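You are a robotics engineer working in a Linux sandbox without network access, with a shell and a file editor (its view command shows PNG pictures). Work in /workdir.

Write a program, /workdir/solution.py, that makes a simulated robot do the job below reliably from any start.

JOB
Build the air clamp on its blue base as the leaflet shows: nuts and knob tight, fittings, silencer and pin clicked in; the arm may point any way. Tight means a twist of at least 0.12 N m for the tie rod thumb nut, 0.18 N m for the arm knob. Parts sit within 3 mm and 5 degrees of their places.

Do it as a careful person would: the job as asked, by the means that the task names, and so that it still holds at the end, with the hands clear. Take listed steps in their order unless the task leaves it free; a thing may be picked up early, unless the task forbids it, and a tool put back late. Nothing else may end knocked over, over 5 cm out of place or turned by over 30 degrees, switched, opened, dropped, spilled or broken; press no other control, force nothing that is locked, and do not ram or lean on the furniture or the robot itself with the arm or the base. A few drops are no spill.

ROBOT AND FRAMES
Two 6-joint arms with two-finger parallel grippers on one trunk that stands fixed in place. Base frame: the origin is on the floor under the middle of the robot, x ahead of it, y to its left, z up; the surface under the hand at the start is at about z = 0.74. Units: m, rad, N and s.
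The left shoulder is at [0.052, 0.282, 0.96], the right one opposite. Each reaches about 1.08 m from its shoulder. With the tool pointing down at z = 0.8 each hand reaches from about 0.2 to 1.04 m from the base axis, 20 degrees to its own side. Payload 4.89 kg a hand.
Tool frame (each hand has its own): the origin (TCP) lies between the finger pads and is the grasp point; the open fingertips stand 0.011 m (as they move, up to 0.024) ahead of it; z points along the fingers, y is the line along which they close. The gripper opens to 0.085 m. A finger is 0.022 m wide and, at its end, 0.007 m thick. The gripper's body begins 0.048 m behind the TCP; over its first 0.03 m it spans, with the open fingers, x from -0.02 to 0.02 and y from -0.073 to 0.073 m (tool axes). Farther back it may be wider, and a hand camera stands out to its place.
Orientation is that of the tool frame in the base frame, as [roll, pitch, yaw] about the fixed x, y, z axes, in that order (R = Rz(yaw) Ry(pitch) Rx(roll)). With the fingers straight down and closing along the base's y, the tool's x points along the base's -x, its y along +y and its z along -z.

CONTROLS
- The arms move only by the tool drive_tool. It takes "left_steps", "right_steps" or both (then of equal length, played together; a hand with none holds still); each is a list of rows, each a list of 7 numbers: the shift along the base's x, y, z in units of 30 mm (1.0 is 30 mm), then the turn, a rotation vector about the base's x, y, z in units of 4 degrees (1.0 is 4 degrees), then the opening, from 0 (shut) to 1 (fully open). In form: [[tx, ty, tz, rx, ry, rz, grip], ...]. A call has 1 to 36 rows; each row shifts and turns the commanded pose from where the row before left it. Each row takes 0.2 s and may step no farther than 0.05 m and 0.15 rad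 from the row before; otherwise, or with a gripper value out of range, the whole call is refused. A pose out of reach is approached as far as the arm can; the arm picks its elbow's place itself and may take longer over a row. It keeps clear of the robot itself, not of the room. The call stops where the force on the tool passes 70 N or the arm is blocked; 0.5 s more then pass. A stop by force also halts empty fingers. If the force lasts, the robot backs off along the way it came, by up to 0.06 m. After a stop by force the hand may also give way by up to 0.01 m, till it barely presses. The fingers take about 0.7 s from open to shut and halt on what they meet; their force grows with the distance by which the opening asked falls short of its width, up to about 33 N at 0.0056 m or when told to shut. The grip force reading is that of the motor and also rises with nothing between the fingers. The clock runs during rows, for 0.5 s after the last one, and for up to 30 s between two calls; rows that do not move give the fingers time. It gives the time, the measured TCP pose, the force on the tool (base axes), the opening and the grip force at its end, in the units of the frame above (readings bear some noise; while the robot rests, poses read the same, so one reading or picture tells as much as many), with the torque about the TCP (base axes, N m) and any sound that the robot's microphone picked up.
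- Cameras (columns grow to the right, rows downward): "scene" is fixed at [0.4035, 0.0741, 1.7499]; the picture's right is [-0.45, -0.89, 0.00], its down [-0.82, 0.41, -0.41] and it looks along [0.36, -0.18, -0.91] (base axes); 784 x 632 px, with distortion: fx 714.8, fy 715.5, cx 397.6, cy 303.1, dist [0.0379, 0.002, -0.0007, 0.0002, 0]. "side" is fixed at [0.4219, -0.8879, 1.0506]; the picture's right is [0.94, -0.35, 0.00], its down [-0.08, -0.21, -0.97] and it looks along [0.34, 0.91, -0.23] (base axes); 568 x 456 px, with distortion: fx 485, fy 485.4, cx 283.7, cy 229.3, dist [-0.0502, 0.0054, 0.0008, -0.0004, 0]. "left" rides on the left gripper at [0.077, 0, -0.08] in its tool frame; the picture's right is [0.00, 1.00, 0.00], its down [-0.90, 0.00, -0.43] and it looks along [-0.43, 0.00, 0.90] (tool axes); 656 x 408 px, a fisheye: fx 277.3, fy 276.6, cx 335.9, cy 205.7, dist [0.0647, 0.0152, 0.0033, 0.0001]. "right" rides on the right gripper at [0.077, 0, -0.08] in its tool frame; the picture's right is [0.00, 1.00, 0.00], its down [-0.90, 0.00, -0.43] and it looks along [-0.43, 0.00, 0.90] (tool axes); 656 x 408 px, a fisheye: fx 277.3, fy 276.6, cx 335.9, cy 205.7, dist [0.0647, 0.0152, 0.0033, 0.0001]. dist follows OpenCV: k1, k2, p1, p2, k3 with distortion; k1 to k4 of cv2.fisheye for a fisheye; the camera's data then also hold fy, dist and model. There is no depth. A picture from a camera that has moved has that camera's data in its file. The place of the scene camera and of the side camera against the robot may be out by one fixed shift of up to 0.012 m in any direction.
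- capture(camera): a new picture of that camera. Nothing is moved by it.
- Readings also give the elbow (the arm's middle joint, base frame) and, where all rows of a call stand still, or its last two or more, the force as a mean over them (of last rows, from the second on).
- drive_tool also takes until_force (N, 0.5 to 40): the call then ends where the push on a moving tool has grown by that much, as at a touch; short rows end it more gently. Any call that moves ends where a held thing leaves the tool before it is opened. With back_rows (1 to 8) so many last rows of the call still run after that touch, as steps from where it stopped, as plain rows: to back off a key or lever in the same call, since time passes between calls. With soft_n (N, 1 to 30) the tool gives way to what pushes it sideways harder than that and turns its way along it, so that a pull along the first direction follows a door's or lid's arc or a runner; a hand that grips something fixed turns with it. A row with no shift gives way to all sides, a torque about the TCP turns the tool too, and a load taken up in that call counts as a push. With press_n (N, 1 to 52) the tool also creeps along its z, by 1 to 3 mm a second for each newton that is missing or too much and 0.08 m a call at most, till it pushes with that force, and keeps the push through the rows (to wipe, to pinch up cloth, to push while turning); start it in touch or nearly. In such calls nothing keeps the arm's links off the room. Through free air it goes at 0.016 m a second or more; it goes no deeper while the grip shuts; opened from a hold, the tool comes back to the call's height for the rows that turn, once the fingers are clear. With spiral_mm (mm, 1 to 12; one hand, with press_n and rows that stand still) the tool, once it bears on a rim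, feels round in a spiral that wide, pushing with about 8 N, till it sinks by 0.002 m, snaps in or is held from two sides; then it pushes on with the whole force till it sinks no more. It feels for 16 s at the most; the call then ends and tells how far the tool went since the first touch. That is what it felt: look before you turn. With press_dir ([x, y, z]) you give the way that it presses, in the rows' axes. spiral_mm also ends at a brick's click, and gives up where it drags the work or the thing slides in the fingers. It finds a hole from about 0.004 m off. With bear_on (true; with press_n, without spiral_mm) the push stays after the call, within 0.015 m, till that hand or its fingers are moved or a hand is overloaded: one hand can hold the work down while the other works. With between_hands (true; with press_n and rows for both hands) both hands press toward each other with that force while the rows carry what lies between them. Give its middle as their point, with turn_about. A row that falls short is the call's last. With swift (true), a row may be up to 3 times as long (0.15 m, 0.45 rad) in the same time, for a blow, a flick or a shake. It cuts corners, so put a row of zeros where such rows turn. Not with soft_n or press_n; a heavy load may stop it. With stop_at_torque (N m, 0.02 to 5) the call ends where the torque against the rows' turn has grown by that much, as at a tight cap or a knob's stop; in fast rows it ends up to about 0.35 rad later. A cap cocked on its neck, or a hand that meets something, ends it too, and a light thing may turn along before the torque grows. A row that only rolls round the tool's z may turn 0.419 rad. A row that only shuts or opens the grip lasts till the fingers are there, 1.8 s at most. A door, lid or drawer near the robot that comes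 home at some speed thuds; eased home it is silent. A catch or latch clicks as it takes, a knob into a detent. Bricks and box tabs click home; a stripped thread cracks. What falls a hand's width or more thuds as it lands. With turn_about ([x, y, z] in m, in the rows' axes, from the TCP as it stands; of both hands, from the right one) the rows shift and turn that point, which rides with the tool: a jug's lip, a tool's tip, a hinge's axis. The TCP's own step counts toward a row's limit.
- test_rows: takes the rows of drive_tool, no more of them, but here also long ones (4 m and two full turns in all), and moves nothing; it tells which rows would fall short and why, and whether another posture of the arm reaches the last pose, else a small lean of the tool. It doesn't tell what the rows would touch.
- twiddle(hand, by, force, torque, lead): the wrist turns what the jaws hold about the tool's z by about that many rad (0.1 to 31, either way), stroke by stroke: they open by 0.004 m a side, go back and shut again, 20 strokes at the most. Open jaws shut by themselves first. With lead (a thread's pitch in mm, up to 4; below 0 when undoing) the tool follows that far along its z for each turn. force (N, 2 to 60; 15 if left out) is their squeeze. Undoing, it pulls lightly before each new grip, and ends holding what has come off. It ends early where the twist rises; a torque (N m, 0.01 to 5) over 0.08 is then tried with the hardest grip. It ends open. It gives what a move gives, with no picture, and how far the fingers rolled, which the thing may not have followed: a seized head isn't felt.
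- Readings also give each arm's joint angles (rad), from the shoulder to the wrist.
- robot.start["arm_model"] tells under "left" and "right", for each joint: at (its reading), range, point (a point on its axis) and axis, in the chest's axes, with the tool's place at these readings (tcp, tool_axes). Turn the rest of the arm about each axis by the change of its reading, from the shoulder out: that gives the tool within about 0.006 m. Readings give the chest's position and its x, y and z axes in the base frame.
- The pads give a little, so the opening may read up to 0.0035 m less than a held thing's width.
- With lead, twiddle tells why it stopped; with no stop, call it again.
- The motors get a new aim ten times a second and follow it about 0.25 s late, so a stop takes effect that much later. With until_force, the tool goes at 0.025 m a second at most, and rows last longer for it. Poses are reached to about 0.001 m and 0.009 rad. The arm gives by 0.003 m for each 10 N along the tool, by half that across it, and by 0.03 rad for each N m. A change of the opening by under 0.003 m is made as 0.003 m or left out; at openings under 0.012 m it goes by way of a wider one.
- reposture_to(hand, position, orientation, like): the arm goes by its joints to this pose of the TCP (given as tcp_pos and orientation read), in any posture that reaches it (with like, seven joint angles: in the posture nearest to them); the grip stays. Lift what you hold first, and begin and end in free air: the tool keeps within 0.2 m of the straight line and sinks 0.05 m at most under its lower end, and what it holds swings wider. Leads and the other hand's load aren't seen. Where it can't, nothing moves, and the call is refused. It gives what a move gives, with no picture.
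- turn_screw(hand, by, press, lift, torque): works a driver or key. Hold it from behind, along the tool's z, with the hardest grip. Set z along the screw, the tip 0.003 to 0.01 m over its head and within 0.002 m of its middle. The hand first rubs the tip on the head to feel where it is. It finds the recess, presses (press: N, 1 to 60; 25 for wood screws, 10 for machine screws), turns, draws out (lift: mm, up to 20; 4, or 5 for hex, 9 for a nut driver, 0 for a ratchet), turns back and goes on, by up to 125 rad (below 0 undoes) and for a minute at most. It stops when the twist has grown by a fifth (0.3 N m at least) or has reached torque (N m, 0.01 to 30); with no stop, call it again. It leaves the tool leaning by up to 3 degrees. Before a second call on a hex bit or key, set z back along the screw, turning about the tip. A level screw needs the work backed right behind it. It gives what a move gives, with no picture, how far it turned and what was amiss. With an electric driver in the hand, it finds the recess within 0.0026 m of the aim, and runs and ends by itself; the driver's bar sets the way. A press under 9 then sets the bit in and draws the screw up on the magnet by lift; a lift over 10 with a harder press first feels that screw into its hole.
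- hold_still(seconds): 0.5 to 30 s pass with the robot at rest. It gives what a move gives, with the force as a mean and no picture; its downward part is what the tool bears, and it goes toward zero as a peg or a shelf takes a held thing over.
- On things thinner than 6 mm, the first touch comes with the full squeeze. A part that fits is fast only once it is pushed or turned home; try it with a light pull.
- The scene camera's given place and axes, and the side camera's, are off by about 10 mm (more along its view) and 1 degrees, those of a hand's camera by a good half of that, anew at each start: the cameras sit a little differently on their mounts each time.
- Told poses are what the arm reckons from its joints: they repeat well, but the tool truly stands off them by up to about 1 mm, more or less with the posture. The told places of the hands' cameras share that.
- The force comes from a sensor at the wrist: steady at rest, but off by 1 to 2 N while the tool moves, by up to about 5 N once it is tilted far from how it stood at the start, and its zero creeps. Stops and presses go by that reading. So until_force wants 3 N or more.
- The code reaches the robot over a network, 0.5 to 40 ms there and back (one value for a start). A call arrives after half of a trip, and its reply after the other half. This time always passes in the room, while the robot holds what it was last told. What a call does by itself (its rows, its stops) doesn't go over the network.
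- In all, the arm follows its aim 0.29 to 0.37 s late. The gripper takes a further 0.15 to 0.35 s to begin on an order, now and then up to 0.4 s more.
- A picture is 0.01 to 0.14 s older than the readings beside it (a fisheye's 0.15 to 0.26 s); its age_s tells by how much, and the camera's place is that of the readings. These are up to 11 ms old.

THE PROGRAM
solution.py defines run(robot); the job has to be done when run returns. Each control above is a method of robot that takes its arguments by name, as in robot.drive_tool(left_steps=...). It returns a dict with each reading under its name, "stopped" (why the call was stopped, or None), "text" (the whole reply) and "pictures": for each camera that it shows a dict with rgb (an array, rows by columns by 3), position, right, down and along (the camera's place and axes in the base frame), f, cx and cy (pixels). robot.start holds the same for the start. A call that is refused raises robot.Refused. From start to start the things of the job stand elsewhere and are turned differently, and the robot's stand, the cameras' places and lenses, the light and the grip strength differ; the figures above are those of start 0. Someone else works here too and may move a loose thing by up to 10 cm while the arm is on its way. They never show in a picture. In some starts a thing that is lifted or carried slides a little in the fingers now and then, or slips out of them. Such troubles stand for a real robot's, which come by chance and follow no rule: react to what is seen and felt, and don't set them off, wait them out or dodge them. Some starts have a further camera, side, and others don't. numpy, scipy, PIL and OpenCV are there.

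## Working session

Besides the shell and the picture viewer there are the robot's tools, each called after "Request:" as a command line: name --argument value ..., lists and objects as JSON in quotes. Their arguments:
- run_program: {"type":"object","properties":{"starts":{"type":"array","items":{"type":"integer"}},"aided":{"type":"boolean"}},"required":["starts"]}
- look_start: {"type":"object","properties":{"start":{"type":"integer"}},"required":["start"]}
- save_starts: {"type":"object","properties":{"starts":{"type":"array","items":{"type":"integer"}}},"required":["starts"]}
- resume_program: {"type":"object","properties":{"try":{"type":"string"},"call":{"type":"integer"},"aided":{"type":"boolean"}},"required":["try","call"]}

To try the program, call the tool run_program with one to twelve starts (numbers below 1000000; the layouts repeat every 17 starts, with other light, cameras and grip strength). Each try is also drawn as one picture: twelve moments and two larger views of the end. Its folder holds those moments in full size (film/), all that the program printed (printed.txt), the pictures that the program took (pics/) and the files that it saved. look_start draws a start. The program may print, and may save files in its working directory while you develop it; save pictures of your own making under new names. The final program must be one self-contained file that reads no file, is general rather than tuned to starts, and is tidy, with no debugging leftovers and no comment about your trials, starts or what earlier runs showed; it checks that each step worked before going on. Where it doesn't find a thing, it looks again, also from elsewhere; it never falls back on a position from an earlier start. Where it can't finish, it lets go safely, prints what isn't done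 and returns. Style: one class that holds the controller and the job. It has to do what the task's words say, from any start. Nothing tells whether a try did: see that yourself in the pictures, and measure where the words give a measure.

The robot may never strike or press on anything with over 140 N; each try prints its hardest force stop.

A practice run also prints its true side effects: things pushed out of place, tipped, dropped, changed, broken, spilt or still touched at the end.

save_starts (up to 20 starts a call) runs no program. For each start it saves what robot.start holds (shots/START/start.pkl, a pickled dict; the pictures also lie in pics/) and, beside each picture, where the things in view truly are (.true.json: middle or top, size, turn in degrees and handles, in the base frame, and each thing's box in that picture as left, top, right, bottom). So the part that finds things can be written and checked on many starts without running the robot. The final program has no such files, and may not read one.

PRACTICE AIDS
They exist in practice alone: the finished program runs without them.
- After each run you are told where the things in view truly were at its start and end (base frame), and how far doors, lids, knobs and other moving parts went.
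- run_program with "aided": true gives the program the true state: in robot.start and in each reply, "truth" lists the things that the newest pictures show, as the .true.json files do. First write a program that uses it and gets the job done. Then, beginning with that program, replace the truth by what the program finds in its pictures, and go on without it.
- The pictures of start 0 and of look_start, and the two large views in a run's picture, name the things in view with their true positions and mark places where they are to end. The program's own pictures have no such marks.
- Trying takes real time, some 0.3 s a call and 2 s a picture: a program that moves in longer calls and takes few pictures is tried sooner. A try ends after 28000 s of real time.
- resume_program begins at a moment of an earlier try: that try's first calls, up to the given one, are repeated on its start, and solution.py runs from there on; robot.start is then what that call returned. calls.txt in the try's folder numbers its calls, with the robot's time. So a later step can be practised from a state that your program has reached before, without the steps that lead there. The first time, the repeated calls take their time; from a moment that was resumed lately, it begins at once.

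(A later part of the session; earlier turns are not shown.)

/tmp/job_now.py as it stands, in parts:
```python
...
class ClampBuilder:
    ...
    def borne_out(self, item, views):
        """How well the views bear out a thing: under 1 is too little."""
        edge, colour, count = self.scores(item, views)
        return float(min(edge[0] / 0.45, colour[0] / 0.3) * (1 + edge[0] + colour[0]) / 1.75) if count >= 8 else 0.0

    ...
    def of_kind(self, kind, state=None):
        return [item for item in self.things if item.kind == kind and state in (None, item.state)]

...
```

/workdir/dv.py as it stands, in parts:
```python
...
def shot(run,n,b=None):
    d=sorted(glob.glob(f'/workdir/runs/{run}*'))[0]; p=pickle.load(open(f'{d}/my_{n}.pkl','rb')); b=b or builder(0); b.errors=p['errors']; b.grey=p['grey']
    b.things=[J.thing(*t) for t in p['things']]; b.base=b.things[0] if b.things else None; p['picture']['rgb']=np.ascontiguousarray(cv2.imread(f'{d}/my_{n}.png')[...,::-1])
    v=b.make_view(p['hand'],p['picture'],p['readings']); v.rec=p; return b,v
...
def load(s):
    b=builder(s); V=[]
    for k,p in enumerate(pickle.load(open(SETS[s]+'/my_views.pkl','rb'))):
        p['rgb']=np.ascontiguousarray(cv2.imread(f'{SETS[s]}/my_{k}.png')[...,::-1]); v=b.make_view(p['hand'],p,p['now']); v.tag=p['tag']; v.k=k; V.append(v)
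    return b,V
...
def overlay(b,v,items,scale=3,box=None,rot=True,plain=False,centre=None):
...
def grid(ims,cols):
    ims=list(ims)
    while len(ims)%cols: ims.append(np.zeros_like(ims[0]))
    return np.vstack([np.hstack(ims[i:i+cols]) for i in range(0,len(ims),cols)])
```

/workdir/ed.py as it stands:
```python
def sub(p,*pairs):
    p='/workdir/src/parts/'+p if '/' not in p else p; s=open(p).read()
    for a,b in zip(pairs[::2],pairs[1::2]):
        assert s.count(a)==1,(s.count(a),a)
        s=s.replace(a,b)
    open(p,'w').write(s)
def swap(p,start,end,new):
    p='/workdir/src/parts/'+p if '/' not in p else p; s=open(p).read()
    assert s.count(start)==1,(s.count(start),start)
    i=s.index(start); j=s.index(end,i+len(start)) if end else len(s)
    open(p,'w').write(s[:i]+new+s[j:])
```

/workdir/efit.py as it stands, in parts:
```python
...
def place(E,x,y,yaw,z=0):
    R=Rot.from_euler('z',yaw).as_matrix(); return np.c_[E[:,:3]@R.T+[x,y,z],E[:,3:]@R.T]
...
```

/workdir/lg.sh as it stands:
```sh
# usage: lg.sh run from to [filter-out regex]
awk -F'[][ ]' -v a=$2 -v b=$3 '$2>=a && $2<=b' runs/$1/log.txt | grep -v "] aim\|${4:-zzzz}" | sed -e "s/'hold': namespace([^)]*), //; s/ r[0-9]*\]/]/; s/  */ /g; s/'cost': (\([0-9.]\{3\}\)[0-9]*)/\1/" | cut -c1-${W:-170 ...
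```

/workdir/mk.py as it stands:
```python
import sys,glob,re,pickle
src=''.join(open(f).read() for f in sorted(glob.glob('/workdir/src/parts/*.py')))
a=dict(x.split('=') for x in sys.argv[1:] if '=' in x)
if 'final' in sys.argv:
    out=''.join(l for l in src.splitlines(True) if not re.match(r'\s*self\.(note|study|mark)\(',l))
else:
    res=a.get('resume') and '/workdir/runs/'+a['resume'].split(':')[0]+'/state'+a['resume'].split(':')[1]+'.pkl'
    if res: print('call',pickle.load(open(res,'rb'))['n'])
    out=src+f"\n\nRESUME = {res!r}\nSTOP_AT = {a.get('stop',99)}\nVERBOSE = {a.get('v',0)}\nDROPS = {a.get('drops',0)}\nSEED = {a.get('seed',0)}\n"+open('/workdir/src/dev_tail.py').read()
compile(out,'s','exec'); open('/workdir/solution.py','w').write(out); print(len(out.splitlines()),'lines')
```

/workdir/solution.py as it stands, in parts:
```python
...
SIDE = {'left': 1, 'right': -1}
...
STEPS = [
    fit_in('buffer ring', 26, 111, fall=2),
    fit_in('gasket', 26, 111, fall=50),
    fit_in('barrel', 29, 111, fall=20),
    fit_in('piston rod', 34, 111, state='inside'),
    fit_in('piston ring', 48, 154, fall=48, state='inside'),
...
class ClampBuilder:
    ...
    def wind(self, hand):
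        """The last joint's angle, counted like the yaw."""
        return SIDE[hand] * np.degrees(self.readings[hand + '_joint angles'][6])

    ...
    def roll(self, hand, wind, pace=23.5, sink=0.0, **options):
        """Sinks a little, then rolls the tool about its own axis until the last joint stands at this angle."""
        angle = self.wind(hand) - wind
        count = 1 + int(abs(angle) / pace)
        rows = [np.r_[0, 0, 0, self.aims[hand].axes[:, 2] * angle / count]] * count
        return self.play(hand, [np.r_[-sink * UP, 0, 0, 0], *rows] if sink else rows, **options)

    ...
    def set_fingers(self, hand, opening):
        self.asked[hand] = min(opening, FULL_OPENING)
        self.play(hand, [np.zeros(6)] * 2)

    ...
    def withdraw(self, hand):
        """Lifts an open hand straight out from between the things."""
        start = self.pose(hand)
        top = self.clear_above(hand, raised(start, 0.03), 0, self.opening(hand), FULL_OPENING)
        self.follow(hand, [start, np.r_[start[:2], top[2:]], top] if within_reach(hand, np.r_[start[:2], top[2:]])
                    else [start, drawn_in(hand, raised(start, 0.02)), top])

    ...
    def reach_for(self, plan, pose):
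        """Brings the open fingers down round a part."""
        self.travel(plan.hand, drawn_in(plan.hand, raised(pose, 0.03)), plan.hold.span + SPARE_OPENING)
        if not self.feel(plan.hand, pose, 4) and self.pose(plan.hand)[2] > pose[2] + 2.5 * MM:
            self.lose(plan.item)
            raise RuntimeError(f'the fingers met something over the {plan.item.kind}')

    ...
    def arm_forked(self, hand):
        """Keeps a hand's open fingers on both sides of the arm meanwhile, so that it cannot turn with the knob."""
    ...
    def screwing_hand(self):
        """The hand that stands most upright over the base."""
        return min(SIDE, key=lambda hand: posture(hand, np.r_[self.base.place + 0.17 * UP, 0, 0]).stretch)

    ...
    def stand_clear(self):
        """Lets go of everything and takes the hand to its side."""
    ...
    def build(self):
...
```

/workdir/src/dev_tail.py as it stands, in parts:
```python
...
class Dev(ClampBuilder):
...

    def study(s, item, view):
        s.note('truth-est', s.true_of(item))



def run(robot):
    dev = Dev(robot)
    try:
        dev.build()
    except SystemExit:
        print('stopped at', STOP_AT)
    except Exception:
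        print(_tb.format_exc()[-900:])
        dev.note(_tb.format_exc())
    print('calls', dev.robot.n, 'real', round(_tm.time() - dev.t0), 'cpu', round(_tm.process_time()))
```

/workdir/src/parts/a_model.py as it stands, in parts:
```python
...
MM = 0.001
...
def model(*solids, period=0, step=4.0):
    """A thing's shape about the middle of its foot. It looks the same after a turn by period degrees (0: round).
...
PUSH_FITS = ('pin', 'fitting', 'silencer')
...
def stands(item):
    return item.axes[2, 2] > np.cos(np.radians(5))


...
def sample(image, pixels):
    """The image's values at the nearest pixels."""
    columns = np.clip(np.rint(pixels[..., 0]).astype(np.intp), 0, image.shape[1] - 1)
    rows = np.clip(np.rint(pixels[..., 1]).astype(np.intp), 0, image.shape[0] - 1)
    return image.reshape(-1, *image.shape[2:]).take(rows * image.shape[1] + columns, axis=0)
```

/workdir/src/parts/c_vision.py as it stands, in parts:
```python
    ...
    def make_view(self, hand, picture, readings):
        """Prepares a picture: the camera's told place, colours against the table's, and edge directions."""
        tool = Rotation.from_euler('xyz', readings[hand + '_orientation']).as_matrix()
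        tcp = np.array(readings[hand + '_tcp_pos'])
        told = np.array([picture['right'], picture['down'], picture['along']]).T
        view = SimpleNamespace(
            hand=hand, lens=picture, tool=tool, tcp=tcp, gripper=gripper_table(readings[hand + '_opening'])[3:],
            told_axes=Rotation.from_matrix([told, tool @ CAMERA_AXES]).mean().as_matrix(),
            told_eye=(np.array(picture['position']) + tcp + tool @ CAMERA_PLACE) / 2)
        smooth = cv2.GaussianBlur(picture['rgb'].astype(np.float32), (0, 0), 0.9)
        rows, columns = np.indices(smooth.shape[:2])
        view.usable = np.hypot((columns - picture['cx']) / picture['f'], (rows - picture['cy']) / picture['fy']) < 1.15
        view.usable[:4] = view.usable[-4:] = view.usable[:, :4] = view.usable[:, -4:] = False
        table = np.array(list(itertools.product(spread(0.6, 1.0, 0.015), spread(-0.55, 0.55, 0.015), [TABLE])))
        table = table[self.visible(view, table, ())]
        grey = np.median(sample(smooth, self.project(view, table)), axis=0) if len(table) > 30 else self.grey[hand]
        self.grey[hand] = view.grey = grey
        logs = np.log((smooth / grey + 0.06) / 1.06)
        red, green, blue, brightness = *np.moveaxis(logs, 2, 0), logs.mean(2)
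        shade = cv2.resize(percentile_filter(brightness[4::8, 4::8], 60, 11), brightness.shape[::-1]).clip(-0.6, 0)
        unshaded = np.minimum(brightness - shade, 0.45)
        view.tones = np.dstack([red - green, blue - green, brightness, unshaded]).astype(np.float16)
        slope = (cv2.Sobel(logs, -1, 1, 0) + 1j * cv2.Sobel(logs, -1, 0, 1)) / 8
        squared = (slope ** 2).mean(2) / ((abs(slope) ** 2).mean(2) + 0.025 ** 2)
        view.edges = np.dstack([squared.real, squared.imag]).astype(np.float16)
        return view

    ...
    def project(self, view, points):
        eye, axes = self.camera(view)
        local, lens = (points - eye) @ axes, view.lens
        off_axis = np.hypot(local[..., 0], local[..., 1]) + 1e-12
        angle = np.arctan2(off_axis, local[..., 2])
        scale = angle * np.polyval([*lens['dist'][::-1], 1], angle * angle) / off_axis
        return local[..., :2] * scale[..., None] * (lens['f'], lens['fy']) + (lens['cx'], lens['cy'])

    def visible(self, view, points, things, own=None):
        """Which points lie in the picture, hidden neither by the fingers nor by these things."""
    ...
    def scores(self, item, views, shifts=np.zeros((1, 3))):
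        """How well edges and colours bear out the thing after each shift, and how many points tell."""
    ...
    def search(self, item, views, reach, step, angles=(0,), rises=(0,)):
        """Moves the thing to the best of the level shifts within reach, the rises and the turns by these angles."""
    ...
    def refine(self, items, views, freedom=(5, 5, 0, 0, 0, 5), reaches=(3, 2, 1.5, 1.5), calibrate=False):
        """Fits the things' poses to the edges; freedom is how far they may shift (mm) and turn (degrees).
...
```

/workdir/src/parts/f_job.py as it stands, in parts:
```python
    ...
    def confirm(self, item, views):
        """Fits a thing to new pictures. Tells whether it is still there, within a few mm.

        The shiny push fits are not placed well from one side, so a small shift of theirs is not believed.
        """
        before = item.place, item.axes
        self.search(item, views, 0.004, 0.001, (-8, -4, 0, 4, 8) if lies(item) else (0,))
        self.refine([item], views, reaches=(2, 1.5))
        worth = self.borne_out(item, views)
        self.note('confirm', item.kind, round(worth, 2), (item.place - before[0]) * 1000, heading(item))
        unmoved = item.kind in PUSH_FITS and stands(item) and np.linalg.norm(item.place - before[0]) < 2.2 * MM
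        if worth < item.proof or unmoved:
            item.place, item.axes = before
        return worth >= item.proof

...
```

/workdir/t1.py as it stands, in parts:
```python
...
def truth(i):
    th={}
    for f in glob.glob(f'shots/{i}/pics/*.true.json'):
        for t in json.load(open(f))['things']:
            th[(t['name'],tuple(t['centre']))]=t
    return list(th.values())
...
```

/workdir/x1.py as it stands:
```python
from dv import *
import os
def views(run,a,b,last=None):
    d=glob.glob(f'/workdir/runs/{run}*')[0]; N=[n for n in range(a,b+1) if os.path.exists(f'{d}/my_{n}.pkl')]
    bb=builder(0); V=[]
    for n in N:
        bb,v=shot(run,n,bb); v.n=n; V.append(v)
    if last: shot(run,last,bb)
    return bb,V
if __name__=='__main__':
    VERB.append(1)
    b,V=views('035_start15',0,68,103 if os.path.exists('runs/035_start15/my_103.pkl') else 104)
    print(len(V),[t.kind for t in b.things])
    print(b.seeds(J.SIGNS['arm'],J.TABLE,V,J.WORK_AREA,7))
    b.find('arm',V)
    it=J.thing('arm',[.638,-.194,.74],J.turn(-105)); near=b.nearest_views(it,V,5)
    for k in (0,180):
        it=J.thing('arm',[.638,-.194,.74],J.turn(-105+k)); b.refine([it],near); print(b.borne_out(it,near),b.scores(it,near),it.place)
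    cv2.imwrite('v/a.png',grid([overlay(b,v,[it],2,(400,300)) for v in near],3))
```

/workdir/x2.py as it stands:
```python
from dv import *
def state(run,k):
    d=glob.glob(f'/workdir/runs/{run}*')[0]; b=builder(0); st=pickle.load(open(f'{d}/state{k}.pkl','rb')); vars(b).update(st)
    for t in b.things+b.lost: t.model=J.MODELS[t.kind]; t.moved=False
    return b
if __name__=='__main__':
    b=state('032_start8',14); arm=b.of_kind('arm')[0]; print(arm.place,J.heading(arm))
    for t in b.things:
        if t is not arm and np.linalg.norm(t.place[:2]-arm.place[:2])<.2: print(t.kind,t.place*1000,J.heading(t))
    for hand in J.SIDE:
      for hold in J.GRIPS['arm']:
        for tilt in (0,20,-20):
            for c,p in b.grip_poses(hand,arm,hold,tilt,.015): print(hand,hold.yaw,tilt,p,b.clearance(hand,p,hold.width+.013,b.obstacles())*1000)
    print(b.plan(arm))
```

```bash
cd /workdir; W=200 ./lg.sh 047_start94 110 160 "stroke\|truth-est" | grep -A12 "STEP 4"; echo; W=220 ./lg.sh 047_start100 78 215 "stroke\|truth-est\|slide" | head -60; for i in 91 92 93 94 95 96 97 98 99 100 101 102; do echo -n "$i snaps $(grep -c 'CALL.*snap' runs/047_start$i/log.txt) cracks $(grep -c 'crack' runs/047_start$i/log.txt) tighten: "; grep "] tighten" runs/047_start$i/log.txt | sed -e 's/.*tighten \[[^,]*,[^,]*, \([^]]*\)\] [^ ]* \([^ ]*\) \(None\|s\).*/\1\3/' | tr '\n' ' '; echo; done
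```

```text
[129 284s] === STEP 4 piston ring MB 335
[129 284s] plan piston ring [0.702 0.293 0.74 ] 1.54 left take [ 0.7 0.293 0.765 -0.01 5. ] put [ 0.862 0.04 0.813 -15.045 5. ] 47.28 aside 0.00
[131 289s] confirm piston ring 3.10 [-0.026 -0.361 -0. ] -0.01
[134 294s] gripped piston ring 35.70 35.80
[135 294s] slide piston ring -0.09 2.41
[138 301s] slide piston ring -0.28 2.03
[140 306s] touch piston ring [ 0.198 -0.161 48.187] [0.3, -0.1, -0.6] 47.28
[143 309s] follow barrel 1 [ 0.189 -0.24 -0. ] 0.37 1.87
[143 309s] seated piston ring 1.50 3.93
[143 309s] === STEP 5 buffer ring MB 335
[143 309s] plan buffer ring [0.782 0.272 0.74 ] 1.38 left take [ 0.782 0.272 0.765 -0. 0. ] put [ 0.864 0.04 0.821 -15.045 0. ] 39.39 aside 0.00
[145 314s] confirm buffer ring 3.04 [-0.218 -0.434 0. ] -0.00
[148 319s] gripped buffer ring 27.90 27.80

[79 186s] touch buffer ring [-0.347 -0.412 0.1 ] [0.5, 0.0, 1.6] 0
[82 189s] follow base 1 [-0.165 -0.183 -0. ] 0.06 2.90
[82 189s] === STEP 1 gasket MB 336
[82 189s] plan gasket [0.901 0.348 0.754] 0.81 left take [ 0.901 0.348 0.769 84.899 0. ] put [ 0.864 0.04 0.781 -89.992 0. ] 4.01 aside 0.00
[85 199s] confirm gasket 0.43 [-0.108 -0.019 -0. ] -5.17
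[86 199s] LOST gasket [0.901 0.348 0.754] []
[86 199s] TROUBLE the gasket is not where it was
[94 217s] confirm buffer ring 2.21 [ 0.17 -0.383 0. ] 0.00
[94 217s] fallen gasket [((2.55), ([901., 348., 755.]), 1)]
[94 217s] plan gasket [0.901 0.348 0.754] 0.93 left take [ 0.901 0.346 0.769 84.929 3. ] put [ 0.864 0.041 0.781 -89.992 3. ] 3.92 aside 0.00
[96 234s] confirm gasket 0.10 [-0.272 0.051 0. ] -5.18
[97 234s] LOST gasket [0.901 0.348 0.754] []
[97 234s] TROUBLE the gasket is not where it was
[105 251s] confirm buffer ring 2.38 [-0.085 0.053 0. ] 0.00
[105 251s] fallen gasket [((2.59), ([901., 348., 755.]), 1)]
[111 275s] follow base 3 [-0.113 0.004 -0. ] -0.09 2.97
[111 275s] plan gasket [0.901 0.348 0.754] 1.40 left take [ 0.901 0.346 0.769 84.888 5. ] put [ 0.864 0.042 0.782 -89.992 5. ] 10.25 aside 0.00
[114 285s] confirm gasket 0.22 [-0.135 0.23 0. ] -5.26
[115 285s] LOST gasket [0.901 0.348 0.754] []
[115 285s] TROUBLE the gasket is not where it was
[123 303s] confirm buffer ring 2.26 [-0.126 -0.053 0. ] 0.00
[123 303s] fallen gasket [((2.57), ([901., 348., 755.]), 1)]
[129 327s] follow base 3 [-0.13 0.097 0. ] -0.09 2.93
[129 327s] plan gasket [0.901 0.348 0.754] 1.83 left take [ 0.9 0.345 0.77 84.999 7. ] put [ 0.864 0.042 0.782 -89.992 7. ] 32.97 aside 0.00
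[132 336s] confirm gasket 0.60 [-0.104 0.222 0. ] -5.19
[135 341s] gripped gasket 54.00 54.00
[142 356s] touch gasket [ 0.183 0.672 85.182] [-2.1, -0.5, -0.1] 32.97
[143 366s] press 4 {'spiral_mm': 2} 3.00 None False
[144 367s] spiral gasket [-0.833 0.144 23.124] [0.0, 0.0, -0.1]
[148 371s] follow base 1 [-0.068 -0.197 -0. ] 0.10 2.30
[148 371s] seated gasket -1.50 3.93
[148 371s] === STEP 2 barrel MB 336
[148 371s] plan barrel [0.855 0.194 0.74 ] 0.53 left take [ 0.855 0.194 0.784 -10.305 0. ] put [ 0.864 0.04 0.813 -89.992 0. ] 0 aside 0.00
[150 377s] confirm barrel 1.53 [ 0.325 0.006 -0. ] 79.49
[153 382s] gripped barrel 54.00 54.00
[159 396s] touch barrel [ 0.029 -0.544 -0.2 ] [0.5, -1.6, 3.5] 0
[162 401s] follow barrel 1 [ 0.505 -0.023 0. ] 0.16 2.43
[162 401s] === STEP 3 piston rod MB 336
[162 401s] plan piston rod [0.971 0.214 0.74 ] 0.77 left take [ 0.966 0.216 0.834 -14.999 10. ] put [ 0.86 0.041 0.868 -14.992 10. ] 0 aside 0.00
[164 406s] confirm piston rod 1.61 [ 2.842 -0.581 -0. ] 0.00
[167 411s] gripped piston rod 14.00 14.00
[173 422s] touch piston rod [ 1.236 0.048 44.733] [0.9, -0.9, 0.6] 0
[174 440s] press 8 {'spiral_mm': 2} 5.40 None False
[175 441s] spiral piston rod [ 0.841 -2.367 44.43 ] [0.0, 0.7, 4.1]
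[176 442s] touch piston rod [ 1.019 -1.844 44.423] [1.2, 0.0, 2.2] 0
[177 459s] press 8 {'spiral_mm': 4} 5.50 None False
[178 460s] spiral piston rod [ 1.43 -1.469 43.609] [0.6, -2.4, 4.5]
[179 461s] touch piston rod [ 1.998 -1.643 43.624] [0.9, -0.9, 2.1] 0
[184 469s] touch piston rod [ 0.548 -0.532 35.843] [1.4, -0.7, 0.8] 0
[185 487s] press 8 {'spiral_mm': 2} 6.80 None False
[186 488s] spiral piston rod [ 1.057 1.288 35.445] [0.0, -2.6, 5.6]
[187 489s] touch piston rod [ 1.202 0.759 35.344] [1.3, -1.7, 1.9] 0
[188 506s] press 8 {'spiral_mm': 4} 3.50 None False
[189 507s] spiral piston rod [ 3.58 -0.857 33.703] [1.6, -0.9, 3.7]
[190 508s] touch piston rod [ 4.213 -0.958 33.739] [2.2, -1.7, 1.6] 0
[191 511s] TROUBLE the piston rod does not go in
[191 511s] set down piston rod [ 0.666 -0.023 0.841 -29.992 10. ] [0. 0. 1.] 0
[195 551s] plan piston rod [ 0.67 -0.025 0.74 ] 0.46 left take [ 0.668 -0.024 0.833 -29.992 5. ] put [ 0.862 0.041 0.867 -14.992 5. ] 0 aside 0.00
[197 554s] confirm piston rod 1.84 [-4.99 2.719 0. ] -29.99
[200 559s] gripped piston rod 13.50 14.00
91 snaps 4 cracks 0 tighten: -0.1s -0.19s -0.1s -0.06s 0.14None 0.25None -0.01s 
92 snaps 4 cracks 0 tighten: -0.08s -0.07s -0.1s -0.1s 0.13None 0.2None -0.02s 
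93 snaps 4 cracks 0 tighten: -0.04s -0.03s -0.15s -0.15s 0.15None 0.24None 0.02s 
94 snaps 4 cracks 0 tighten: 0.13None -0.03s 0.05s 0.0s 0.02s 0.08None 0.22None 0.01s 
95 snaps 4 cracks 0 tighten: -0.04s -0.01s 0.26None -0.02s 0.13None 0.21None -0.01s 
96 snaps 4 cracks 0 tighten: -0.05s 0.02s -0.03s -0.04s 0.14None 0.21None 0.02s 
97 snaps 4 cracks 0 tighten: -0.09s -0.05s -0.13s -0.06s 0.16None 0.3None 
98 snaps 4 cracks 0 tighten: 0.0s -0.05s -0.03s -0.03s 0.14None 0.24None 0.24None 0.02s 
99 snaps 4 cracks 0 tighten: -0.02s -0.03s -0.02s -0.05s 0.18None 0.22None 0.0s 
100 snaps 4 cracks 0 tighten: -0.04s 0.05s -0.05s -0.03s 0.14None 0.22None -0.01s 
101 snaps 4 cracks 0 tighten: 0.22None 0.24None 0.01s 0.15None -0.01s 0.11None 0.18None -0.01s 
102 snaps 4 cracks 0 tighten: -0.09s -0.07s 0.0s 0.01s 0.14None 0.24None -0.02s 
```

View /workdir/runs/047_start94/film.png

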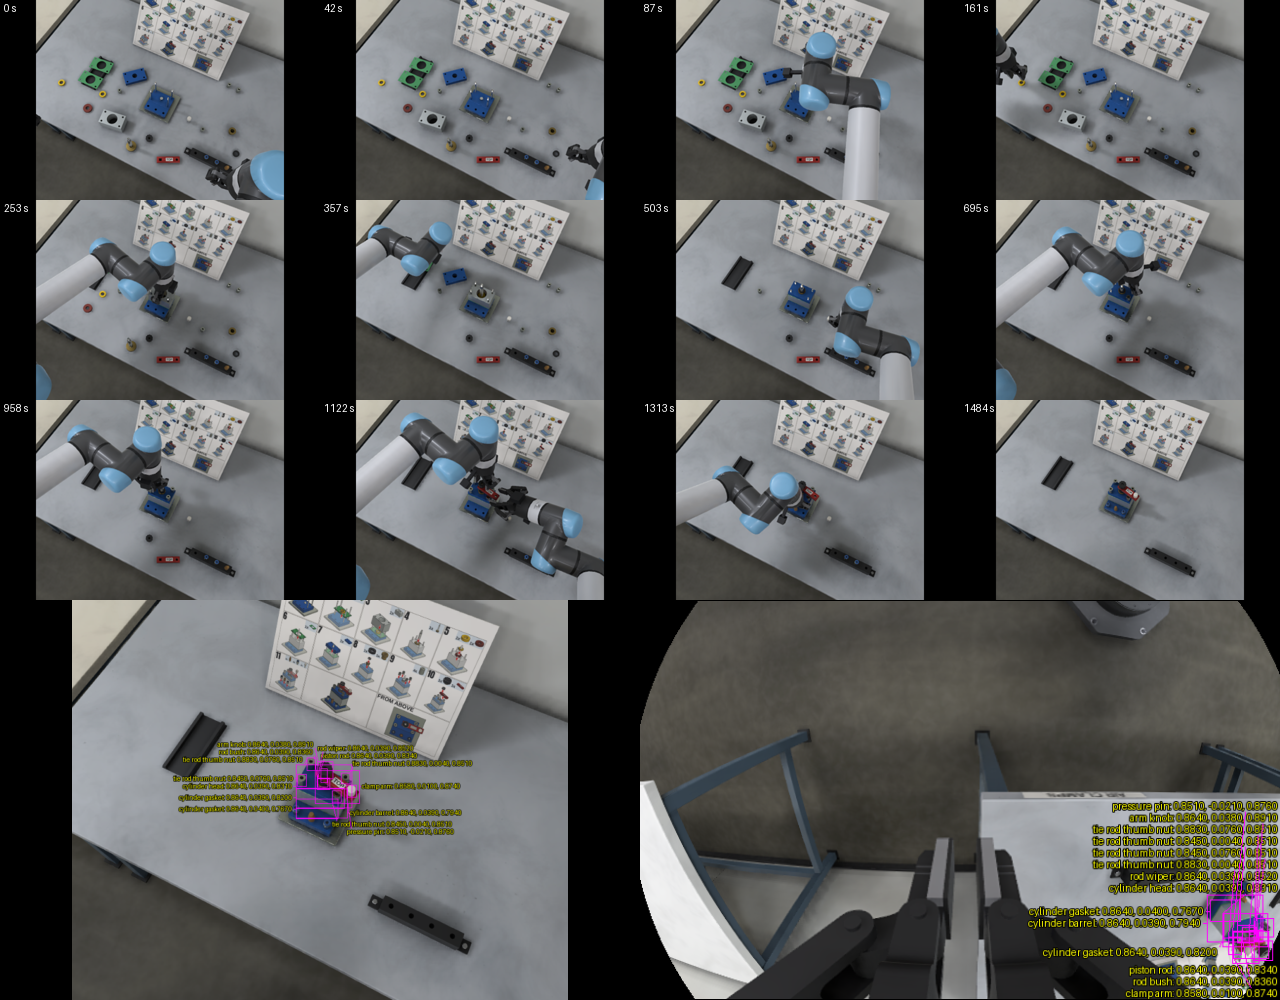

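```bash
cd /workdir && cat > b8.py <<'E'
from x1 import *
run='047_start100'; ims=[]
for n,kind in ((85,'gasket'),(96,'gasket'),(164,'piston rod'),(197,'piston rod')):
    b,v=shot(run,n); it=min(b.of_kind(kind),key=lambda t:np.linalg.norm(t.place-v.tcp))
    print(n,b.scores(it,[v]),v.grey,v.rec['grey'],it.place)
    sk=it.model.skin@it.axes.T+it.place; seen=b.visible(v,sk,b.things,it); print(np.percentile(J.sample(v.tones,b.project(v,sk[seen])).astype(float),[25,50,75],axis=0))
    ims.append(np.ascontiguousarray(v.lens['rgb'][::-1,::-1,::-1]) if kind=='gasket' else overlay(b,v,[it],3,(656,408)))
cv2.imwrite('v/a.png',grid(ims,2))
E
python b8.py;  W=220 ./lg.sh 047_start100 195 215 "stroke" | head -20
```

```text
85 (array([0.858]), array([0.115]), 194) [103.016 140.39  113.275] {'left': array([103.016, 140.39 , 113.275], dtype=float32), 'right': array([162.613, 167.543, 169.98 ], dtype=float32)} [0.901 0.348 0.754]
[[-0.316 -0.175 -0.287 -0.134]
 [-0.297 -0.156 -0.079 -0.006]
 [-0.228 -0.132 -0.003  0.039]]
96 (array([0.84]), array([0.027]), 193) [117.812 168.282 125.134] {'left': array([117.812, 168.282, 125.134], dtype=float32), 'right': array([162.613, 167.543, 169.98 ], dtype=float32)} [0.901 0.348 0.754]
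[[-0.263 -0.091 -0.31  -0.122]
 [-0.246 -0.076 -0.116 -0.045]
 [-0.212 -0.057 -0.06   0.   ]]
164 (array([0.72]), array([0.563]), 128) [113.952 120.62  121.803] {'left': array([113.952, 120.62 , 121.803], dtype=float32), 'right': array([162.613, 167.543, 169.98 ], dtype=float32)} [0.971 0.214 0.74 ]
[[ 0.075 -0.538 -0.568 -0.568]
 [ 0.132 -0.385 -0.411 -0.411]
 [ 0.169 -0.18  -0.299 -0.299]]
197 (array([0.382]), array([0.597]), 128) [141.562 149.516 156.234] {'left': array([141.562, 149.516, 156.234], dtype=float32), 'right': array([162.613, 167.543, 169.98 ], dtype=float32)} [ 0.67  -0.025  0.74 ]
[[ 0.118 -0.568 -0.747 -0.665]
 [ 0.155 -0.546 -0.594 -0.571]
 [ 0.165 -0.36  -0.5   -0.485]]
[195 551s] plan piston rod [ 0.67 -0.025 0.74 ] 0.46 left take [ 0.668 -0.024 0.833 -29.992 5. ] put [ 0.862 0.041 0.867 -14.992 5. ] 0 aside 0.00
[197 554s] confirm piston rod 1.84 [-4.99 2.719 0. ] -29.99
[200 559s] gripped piston rod 13.50 14.00
[201 559s] truth-est None
[201 559s] slide piston rod 1.58 2.32
[204 567s] truth-est None
[204 567s] slide piston rod 1.20 2.07
[206 572s] touch piston rod [1.036 0.06 0.011] [-0.1, -0.1, -0.9] 0
[209 575s] follow barrel 1 [-0.993 0.486 0. ] 0.01 1.64
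[209 575s] === STEP 4 piston ring MB 336
[209 575s] plan piston ring [0.737 0.286 0.74 ] 1.55 left take [0.735 0.286 0.765 0.006 5. ] put [ 0.862 0.041 0.813 -14.992 5. ] 47.28 aside 0.00
[211 581s] confirm piston ring 3.03 [ 0.232 -0.072 -0. ] 0.00
[214 586s] gripped piston ring 35.90 35.80
[215 586s] truth-est None
[215 586s] slide piston ring -0.04 2.01
```

View /workdir/v/a.png

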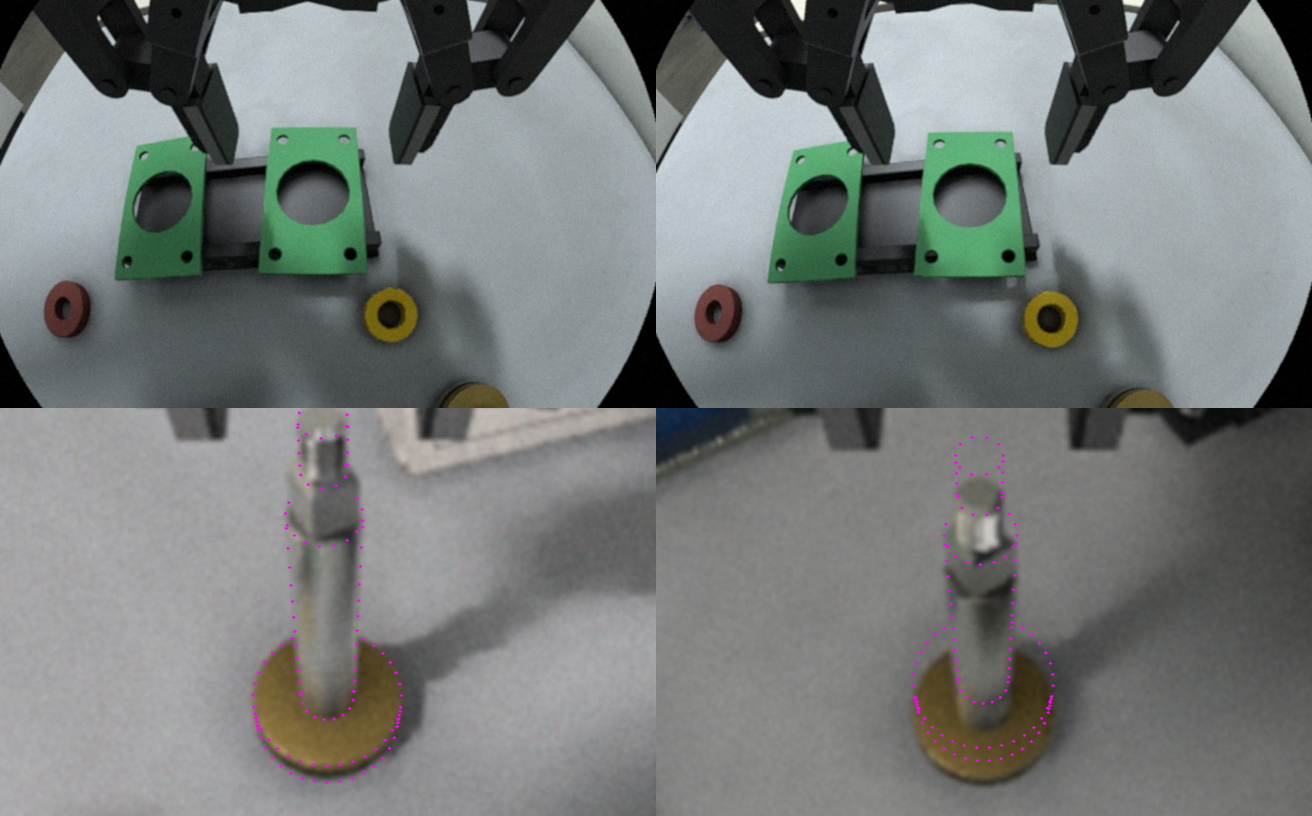

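```bash
cd /workdir && python - <<'E'
from ed import *
sub('c_vision.py',"""        grey = np.median(sample(smooth, self.project(view, table)), axis=0) if len(table) > 30 else self.grey[hand]
        self.grey[hand] = view.grey = grey
        logs = np.log((smooth / grey + 0.06) / 1.06)
""","""        if len(table) > 30:
            samples = sample(smooth, self.project(view, table)) + 1e-3
            levels = samples.mean(1, keepdims=True)
            self.grey[hand] = np.median(samples / levels, axis=0) * np.median(levels)
        view.grey = self.grey[hand]
        logs = np.log((smooth / view.grey + 0.06) / 1.06)
""")
E
cat > b9.py <<'E'
import glob,re,collections,numpy as np
C=collections.defaultdict(list)
for f in sorted(glob.glob('runs/0[34][0-9]_start*/log.txt')):
    run=f.split('/')[1]
    if int(run[:3])<37: continue
    dirty=False
    for l in open(f):
        if '=== STEP' in l: dirty=False
        if 'TROUBLE' in l or 'set down' in l: dirty=True
        m=re.match(r'\[(\d+) .*?\] confirm ([a-z ]+) ([-0-9.]+) \[(.*)\]',l)
        if m and not dirty and float(m[3])>.9: C[m[2]].append((round(float(np.linalg.norm(np.array(m[4].split(),float))),1),run[:3]+'_'+run[9:],int(m[1])))
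for k,v in C.items(): print(k,len(v),np.percentile([x[0] for x in v],[50,90]).round(2),sorted(v)[::-1][:7])
E
python b9.py; grep -h -A0 "touch piston rod" runs/04[0-7]_start*/log.txt | wc -l; grep -l "spiral piston rod" runs/04[0-7]_start*/log.txt | wc -l; ls -d runs/04[0-7]_start* | wc -l
```

```text
buffer ring 170 [0.3 0.5] [(1.0, '042_73', 71), (0.9, '038_22', 148), (0.7, '039_37', 70), (0.7, '037_20', 158), (0.7, '037_19', 191), (0.6, '042_70', 156), (0.6, '041_65', 169)]
gasket 169 [0.3  0.62] [(4.5, '046_77', 189), (2.8, '042_79', 206), (1.6, '047_101', 162), (1.1, '047_94', 162), (0.9, '047_94', 85), (0.9, '042_74', 87), (0.9, '040_46', 85)]
piston rod 85 [0.7 1.4] [(2.9, '047_100', 164), (2.0, '040_49', 114), (1.7, '038_28', 138), (1.6, '042_79', 158), (1.6, '038_27', 112), (1.6, '038_11', 127), (1.5, '040_45', 136)]
piston ring 83 [0.3 0.6] [(1.0, '047_98', 130), (0.7, '046_82', 162), (0.7, '040_50', 128), (0.7, '037_12', 134), (0.6, '047_96', 147), (0.6, '046_80', 128), (0.6, '042_70', 142)]
head 77 [0.4  0.74] [(1.1, '038_21', 177), (1.0, '042_70', 186), (1.0, '039_34', 195), (1.0, '038_23', 178), (0.9, '046_82', 205), (0.9, '038_31', 176), (0.9, '037_17', 176)]
bush 79 [0.2 0.5] [(0.9, '038_22', 200), (0.7, '041_58', 214), (0.6, '041_64', 245), (0.5, '047_97', 190), (0.5, '047_91', 191), (0.5, '046_86', 241), (0.5, '046_77', 235)]
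wiper 78 [0.45 0.63] [(1.1, '038_22', 219), (1.0, '046_88', 304), (0.8, '038_23', 208), (0.7, '047_96', 221), (0.7, '042_73', 269), (0.7, '041_58', 230), (0.7, '040_49', 213)]
nut 294 [0.3 0.6] [(1.0, '040_51', 426), (0.9, '042_69', 223), (0.9, '037_12', 447), (0.8, '047_96', 289), (0.8, '042_70', 285), (0.8, '042_70', 233), (0.8, '038_22', 233)]
arm 72 [0.35 0.6 ] [(0.8, '047_99', 449), (0.8, '042_73', 503), (0.7, '046_83', 475), (0.7, '038_25', 463), (0.6, '047_95', 475), (0.6, '047_91', 437), (0.6, '047_101', 457)]
knob 72 [0.3 0.6] [(0.9, '041_59', 592), (0.9, '039_37', 589), (0.8, '046_88', 590), (0.7, '038_25', 478), (0.7, '037_17', 447), (0.6, '042_73', 517), (0.6, '041_54', 531)]
silencer 72 [1.3 1.6] [(1.9, '046_81', 897), (1.8, '040_42', 723), (1.7, '040_52', 781), (1.6, '047_97', 531), (1.6, '046_80', 533), (1.6, '042_73', 595), (1.6, '041_59', 672)]
fitting 138 [0.6 0.9] [(1.7, '039_34', 742), (1.6, '042_70', 653), (1.5, '040_50', 659), (1.3, '047_94', 606), (1.3, '046_78', 683), (1.2, '039_33', 849), (1.0, '047_100', 662)]
pin 65 [0.3 0.7] [(2.5, '039_32', 738), (2.0, '040_49', 731), (1.9, '047_100', 697), (1.5, '042_66', 661), (1.1, '039_34', 789), (0.8, '042_75', 737), (0.7, '047_94', 635)]
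barrel 84 [0.3 0.6] [(1.0, '046_86', 102), (0.9, '038_21', 101), (0.8, '040_53', 106), (0.8, '039_35', 121), (0.6, '047_96', 112), (0.6, '046_85', 103), (0.6, '042_73', 135)]
129
3
63
```

```bash
cd /workdir && sed -n 1,25p t1.py | cut -c1-200; cat > b10.py <<'E'
from x2 import *
import re
E=[];E2=[]
for f in sorted(glob.glob('runs/04[0-7]_start*/state0.pkl')):
    run=f.split('/')[1]; st=pickle.load(open(f,'rb')); s=int(run[9:])%17
    rod=[t for t in st['things'] if t.kind=='piston rod'][0]; base=st['things'][0]
    T=[t for t in truth(s) if t['name']=='piston rod'][0]
    e=(rod.place[:2]-T['centre'][:2])*1000
    m=re.search(r'confirm piston rod [0-9.]+ \[(.*)\]',open(f'runs/{run}/log.txt').read())
    if m and np.linalg.norm(e)<5: E.append(e); E2.append(e+np.array(m[1].split(),float)[:2])
for e in (E,E2): e=np.array(e); print(e.mean(0),e.std(0),np.sort(np.linalg.norm(e,axis=1))[::-1][:8])
E
python b10.py
```

```text
from lib import *
import json,glob,pickle
np.set_printoptions(precision=3,suppress=True,linewidth=200)
def truth(i):
    th={}
    for f in glob.glob(f'shots/{i}/pics/*.true.json'):
        for t in json.load(open(f))['things']:
            th[(t['name'],tuple(t['centre']))]=t
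    return list(th.values())
if __name__=='__main__':
  for i in range(17):
    s=pickle.load(open(f'shots/{i}/start.pkl','rb')); T=truth(i)
    p=s['pictures']['scene']; im=p['rgb'].astype(float)
    m=((im[...,2]>1.6*im[...,0]+5)&(im[...,2]>1.25*im[...,1])).astype(np.uint8)
    m=cv2.morphologyEx(m,cv2.MORPH_CLOSE,np.ones((5,5)))
    n,l,st,c=cv2.connectedComponentsWithStats(m)
    o=np.argsort(-st[1:,4])[:2]+1
    P=hit(p,c[o],0.755)
    hd=[t for t in T if t['name']=='cylinder head'][0]['centre']
    b=P[0]+(np.array(hd)-P[1])
    ys,xs=np.nonzero(l==o[0]); Q=hit(p,np.c_[xs,ys],0.76)[:,:2]
    r=cv2.minAreaRect((Q*1000).astype(np.float32))
    D=lambda q:(np.hypot(q[0]-.06,q[1]-.42),np.hypot(q[0]-.06,q[1]+.42))
    print(i,'base',b[:2],'err',(np.array(hd)-P[1])[:2],np.round(r[1]),round((r[2]+45)%90-45),'D',np.array(D(b+[0.018,0,0])),'far:',[(t['name'][-6:],round(min(D(t['centre'])),3)) for t in T if min(D(t[
  m=s['arm_model']['left']; P=np.array(m['point']); print(P, np.linalg.norm(np.diff(P,axis=0),axis=1))
[-0.085  0.28 ] [0.493 0.533] [1.698 1.556 1.435 1.426 1.319 1.19  1.135 1.118]
[0.528 0.268] [0.794 0.531] [3.347 2.16  2.157 1.815 1.755 1.722 1.563 1.556]
```

```bash
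cd /workdir && python - <<'E'
from ed import *
sub('f_job.py',"""        The shiny push fits are not placed well from one side, so a small shift of theirs is not believed.
""","""        Tall shiny parts are not placed well from one side, so a small shift of theirs is not believed.
""",
"""        unmoved = item.kind in PUSH_FITS and stands(item) and np.linalg.norm(item.place - before[0]) < 2.2 * MM
        if worth < item.proof or unmoved:
""","""        small = np.linalg.norm(item.place - before[0]) < (2 if item.moved else 3.5) * MM
        if worth < item.proof or (small and stands(item) and item.kind in ('piston rod', *PUSH_FITS)):
""")
E
cat > b11.py <<'E'
from x1 import *
import re,collections
res=collections.defaultdict(list)
for f in sorted(glob.glob(sys.argv[1]+'/log.txt')):
    run=f.split('/')[1]; prev=None
    for l in open(f):
        m=re.match(r'\[(\d+) .*?\] plan ([a-z ]+) \[(.*?)\]',l)
        if m: prev=(m[2],np.array(m[3].split(),float))
        m=re.match(r'\[(\d+) .*?\] confirm ([a-z ]+) ([-0-9.]+) ',l)
        if m and prev and prev[0]==m[2] and os.path.exists(f'runs/{run}/my_{m[1]}.pkl'):
            b,v=shot(run,int(m[1]))
            if not b.of_kind(m[2]): continue
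            it=min(b.of_kind(m[2]),key=lambda t:np.linalg.norm(t.place-prev[1])); prev=None
            b.search(it,[v],.004,.001); b.refine([it],[v],reaches=(2,1.5)); e,c,_=b.scores(it,[v])
            g=np.log(v.grey); 
            res[m[2]].append((round(b.borne_out(it,[v]),2),float(m[3]),round(float(e[0]),2),round(float(c[0]),2),run[:3]+'_'+run[9:],int(m[1]))) if J.stands(it) else 0
for k,r in res.items():
    a=np.array([x[:2] for x in r]); print(k,len(r),np.percentile(a[:,0],[10,50]).round(2),np.percentile(a[:,1],[10,50]).round(2),[x for x in sorted(r) if x[2]>.3][:3])
E
(python b11.py 'runs/047*' > /tmp/a.txt & python b11.py 'runs/04[12]*' > /tmp/b.txt; wait); cat /tmp/a.txt; echo; cat /tmp/b.txt
```

```text
buffer ring 25 [1.93 2.65] [1.93 2.54] [(1.28, 1.28, 0.9, 0.3, '047_98', 147), (1.87, 1.85, 0.93, 0.42, '047_92', 70), (1.87, 1.87, 0.9, 0.42, '047_95', 70)]
gasket 27 [2.84 3.05] [0.53 3.05] [(2.81, 0.43, 0.86, 0.71, '047_100', 85), (2.83, 0.6, 0.85, 0.79, '047_100', 132), (2.83, 2.84, 0.82, 0.9, '047_96', 97)]
barrel 13 [2.08 2.27] [1.95 2.15] [(2.04, 2.04, 0.63, 0.93, '047_91', 103), (2.08, 2.01, 0.67, 0.75, '047_95', 98), (2.1, 1.93, 0.65, 0.89, '047_97', 99)]
piston rod 13 [1.79 2.03] [1.78 2.03] [(1.59, 1.61, 0.55, 0.73, '047_100', 164), (1.78, 1.77, 0.61, 0.67, '047_96', 127), (1.85, 1.84, 0.61, 0.75, '047_100', 197)]
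piston ring 13 [2.84 2.98] [2.83 2.99] [(2.52, 2.55, 0.89, 0.54, '047_97', 128), (2.83, 2.82, 0.89, 0.63, '047_91', 133), (2.89, 2.89, 0.9, 0.64, '047_102', 131)]
head 12 [3.12 3.23] [3.12 3.23] [(2.71, 2.65, 0.88, 0.58, '047_100', 254), (3.12, 3.12, 0.92, 0.75, '047_99', 186), (3.17, 3.17, 0.92, 0.81, '047_96', 190)]
bush 13 [2.57 2.67] [2.52 2.67] [(2.42, 2.42, 0.84, 0.53, '047_98', 193), (2.56, 2.5, 0.83, 0.61, '047_100', 268), (2.6, 2.59, 0.82, 0.66, '047_102', 190)]
wiper 13 [2.8  2.85] [2.78 2.86] [(2.78, 2.77, 0.83, 0.81, '047_98', 210), (2.8, 2.81, 0.84, 0.79, '047_91', 207), (2.82, 2.72, 0.86, 0.73, '047_93', 244)]
nut 50 [1.34 1.78] [1.29 1.72] [(1.13, 1.12, 0.42, 0.71, '047_96', 393), (1.16, 1.15, 0.42, 0.73, '047_91', 221), (1.22, 1.22, 0.44, 0.72, '047_93', 313)]
arm 12 [2.61 2.82] [2.6  2.82] [(2.53, 2.53, 0.88, 0.55, '047_99', 449), (2.6, 2.59, 0.87, 0.56, '047_100', 520), (2.74, 2.74, 0.9, 0.58, '047_98', 445)]
knob 12 [2.54 2.66] [2.52 2.66] [(2.43, 2.42, 0.74, 0.84, '047_100', 535), (2.54, 2.54, 0.77, 0.83, '047_92', 456), (2.56, 2.52, 0.77, 0.83, '047_98', 460)]
silencer 12 [1.62 2.38] [1.62 2.38] [(1.37, 1.37, 0.75, 0.34, '047_98', 549), (1.59, 1.59, 0.78, 0.39, '047_100', 614), (1.9, 1.9, 0.77, 0.45, '047_92', 535)]
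fitting 24 [1.22 1.43] [1.21 1.46] [(1.09, 1.08, 0.62, 0.3, '047_98', 569), (1.12, 1.14, 0.6, 0.31, '047_98', 591), (1.2, 1.2, 0.63, 0.32, '047_92', 579)]
pin 12 [1.36 1.85] [1.35 1.84] [(1.18, 1.18, 0.49, 0.4, '047_98', 620), (1.35, 1.34, 0.5, 0.59, '047_94', 635), (1.43, 1.43, 0.53, 0.59, '047_92', 608)]

buffer ring 51 [1.96 2.51] [2.   2.49] [(1.74, 1.79, 0.93, 0.39, '041_54', 144), (1.84, 1.85, 0.93, 0.41, '042_71', 70), (1.87, 1.88, 0.92, 0.42, '042_71', 148)]
gasket 66 [2.88 3.04] [2.86 3.04] [(2.61, 2.6, 0.77, 0.88, '042_79', 206), (2.71, 2.71, 0.83, 0.72, '041_60', 234), (2.76, 2.72, 0.83, 0.78, '041_59', 199)]
barrel 25 [1.85 2.17] [1.57 2.01] [(1.78, 1.73, 0.58, 0.84, '041_61', 98), (1.85, 1.78, 0.6, 0.84, '041_54', 102), (1.86, 1.76, 0.59, 0.91, '041_60', 132)]
piston rod 24 [1.87 1.98] [1.87 2.  ] [(1.83, 1.84, 0.63, 0.68, '042_79', 158), (1.84, 1.84, 0.66, 0.55, '041_57', 115), (1.87, 1.86, 0.65, 0.63, '041_57', 134)]
piston ring 24 [2.55 2.95] [2.53 2.96] [(2.1, 2.12, 0.9, 0.46, '042_68', 231), (2.34, 2.3, 0.93, 0.51, '042_90', 141), (2.48, 2.43, 0.88, 0.54, '042_73', 177)]
head 27 [1.43 3.27] [1.19 3.27] [(0.79, 0.79, 0.32, 0.65, '042_71', 293), (1.85, 1.45, 0.95, 0.41, '042_72', 233), (3.03, 3.03, 0.89, 0.81, '042_90', 206)]
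bush 25 [2.62 2.69] [2.6  2.69] [(2.53, 2.53, 0.81, 0.63, '041_65', 252), (2.56, 2.49, 0.89, 0.55, '041_54', 241), (2.62, 2.62, 0.83, 0.64, '042_72', 247)]
wiper 20 [2.78 2.96] [2.78 2.96] [(2.69, 2.67, 0.83, 0.72, '042_69', 209), (2.73, 2.71, 0.83, 0.77, '041_57', 275), (2.78, 2.79, 0.84, 0.76, '041_54', 257)]
nut 95 [1.32 1.77] [1.28 1.76] [(0.63, 0.61, 0.48, 0.2, '042_75', 340), (0.86, 0.86, 0.33, 0.75, '041_59', 361), (1.05, 1.04, 0.4, 0.68, '042_90', 354)]
arm 21 [2.63 2.8 ] [2.63 2.8 ] [(2.36, 2.3, 0.9, 0.51, '042_72', 503), (2.63, 2.63, 0.84, 0.61, '041_57', 602), (2.65, 2.64, 0.9, 0.56, '042_67', 535)]
knob 19 [2.58 2.67] [2.58 2.67] [(2.51, 2.52, 0.78, 0.74, '042_79', 496), (2.52, 2.52, 0.78, 0.77, '041_54', 531), (2.6, 2.6, 0.79, 0.79, '041_61', 494)]
silencer 22 [2.11 2.41] [2.12 2.41] [(2.02, 2.02, 0.71, 0.54, '041_60', 654), (2.02, 2.05, 0.74, 0.48, '042_69', 550), (2.1, 2.11, 0.85, 0.48, '042_66', 582)]
fitting 37 [1.31 1.48] [1.31 1.47] [(1.25, 1.25, 0.52, 0.4, '041_58', 600), (1.29, 1.29, 0.52, 0.43, '042_72', 619), (1.31, 1.28, 0.59, 0.35, '041_63', 667)]
pin 22 [1.48 1.75] [1.49 1.76] [(1.14, 1.1, 0.49, 0.35, '041_54', 682), (1.45, 1.48, 0.51, 0.72, '041_57', 810), (1.47, 1.48, 0.52, 0.68, '042_70', 711)]
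```

```bash
cd /workdir && python - <<'E'
from ed import *
sub('/workdir/src/dev_tail.py',"""    def study(s, item, view):""","""    def check_tight(s):
        out = []
        for item in s.of_kind('nut') + s.of_kind('knob'):
            hands = (s.screwing_hand(),) if item.kind == 'knob' else tuple(SIDE)
            plan = next(filter(None, (s.plan(item, hands=hands, tilts=[t], lift=2 * MM) for t in range(13))), None)
            if not plan:
                out.append((item.kind, None))
                continue
            hand = plan.hand
            s.reach_for(plan, plan.take)
            other = next(h for h in SIDE if h != hand)
            with s.arm_forked(other) if item.kind == 'knob' else contextlib.nullcontext():
                zero, curve = s.readings[hand + '_ft_torque'][2], []
                s.set_fingers(hand, 0)
                for k in range(5):
                    s.roll(hand, s.wind(hand) - (4 if item.kind == 'knob' else 1.5), pace=0.75)
                    curve.append(round(s.readings[hand + '_ft_torque'][2] - zero, 2))
                    if curve[-1] > 0.45:
                        break
                s.set_fingers(hand, plan.hold.width + 0.008)
            s.withdraw(hand)
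            out.append((item.kind, curve))
        print('TWIST', out)
        s.stand_clear()

    def study(s, item, view):""",
"""        dev.build()
""","""        dev.build()
        if CHECK and dev.done == len(STEPS):
            dev.check_tight()
""")
sub('/workdir/mk.py',"\\nSEED =","\\nCHECK = {a.get('check',0)}\\nSEED =")
E
python mk.py drops=0.05 check=1 && tail -5 solution.py | head -3 && grep -n "^CHECK\|^DROPS" solution.py
```

```text
2007 lines
        print('stopped at', STOP_AT)
    except Exception:
        print(_tb.format_exc()[-900:])
1851:DROPS = 0.05
1852:CHECK = 1
```

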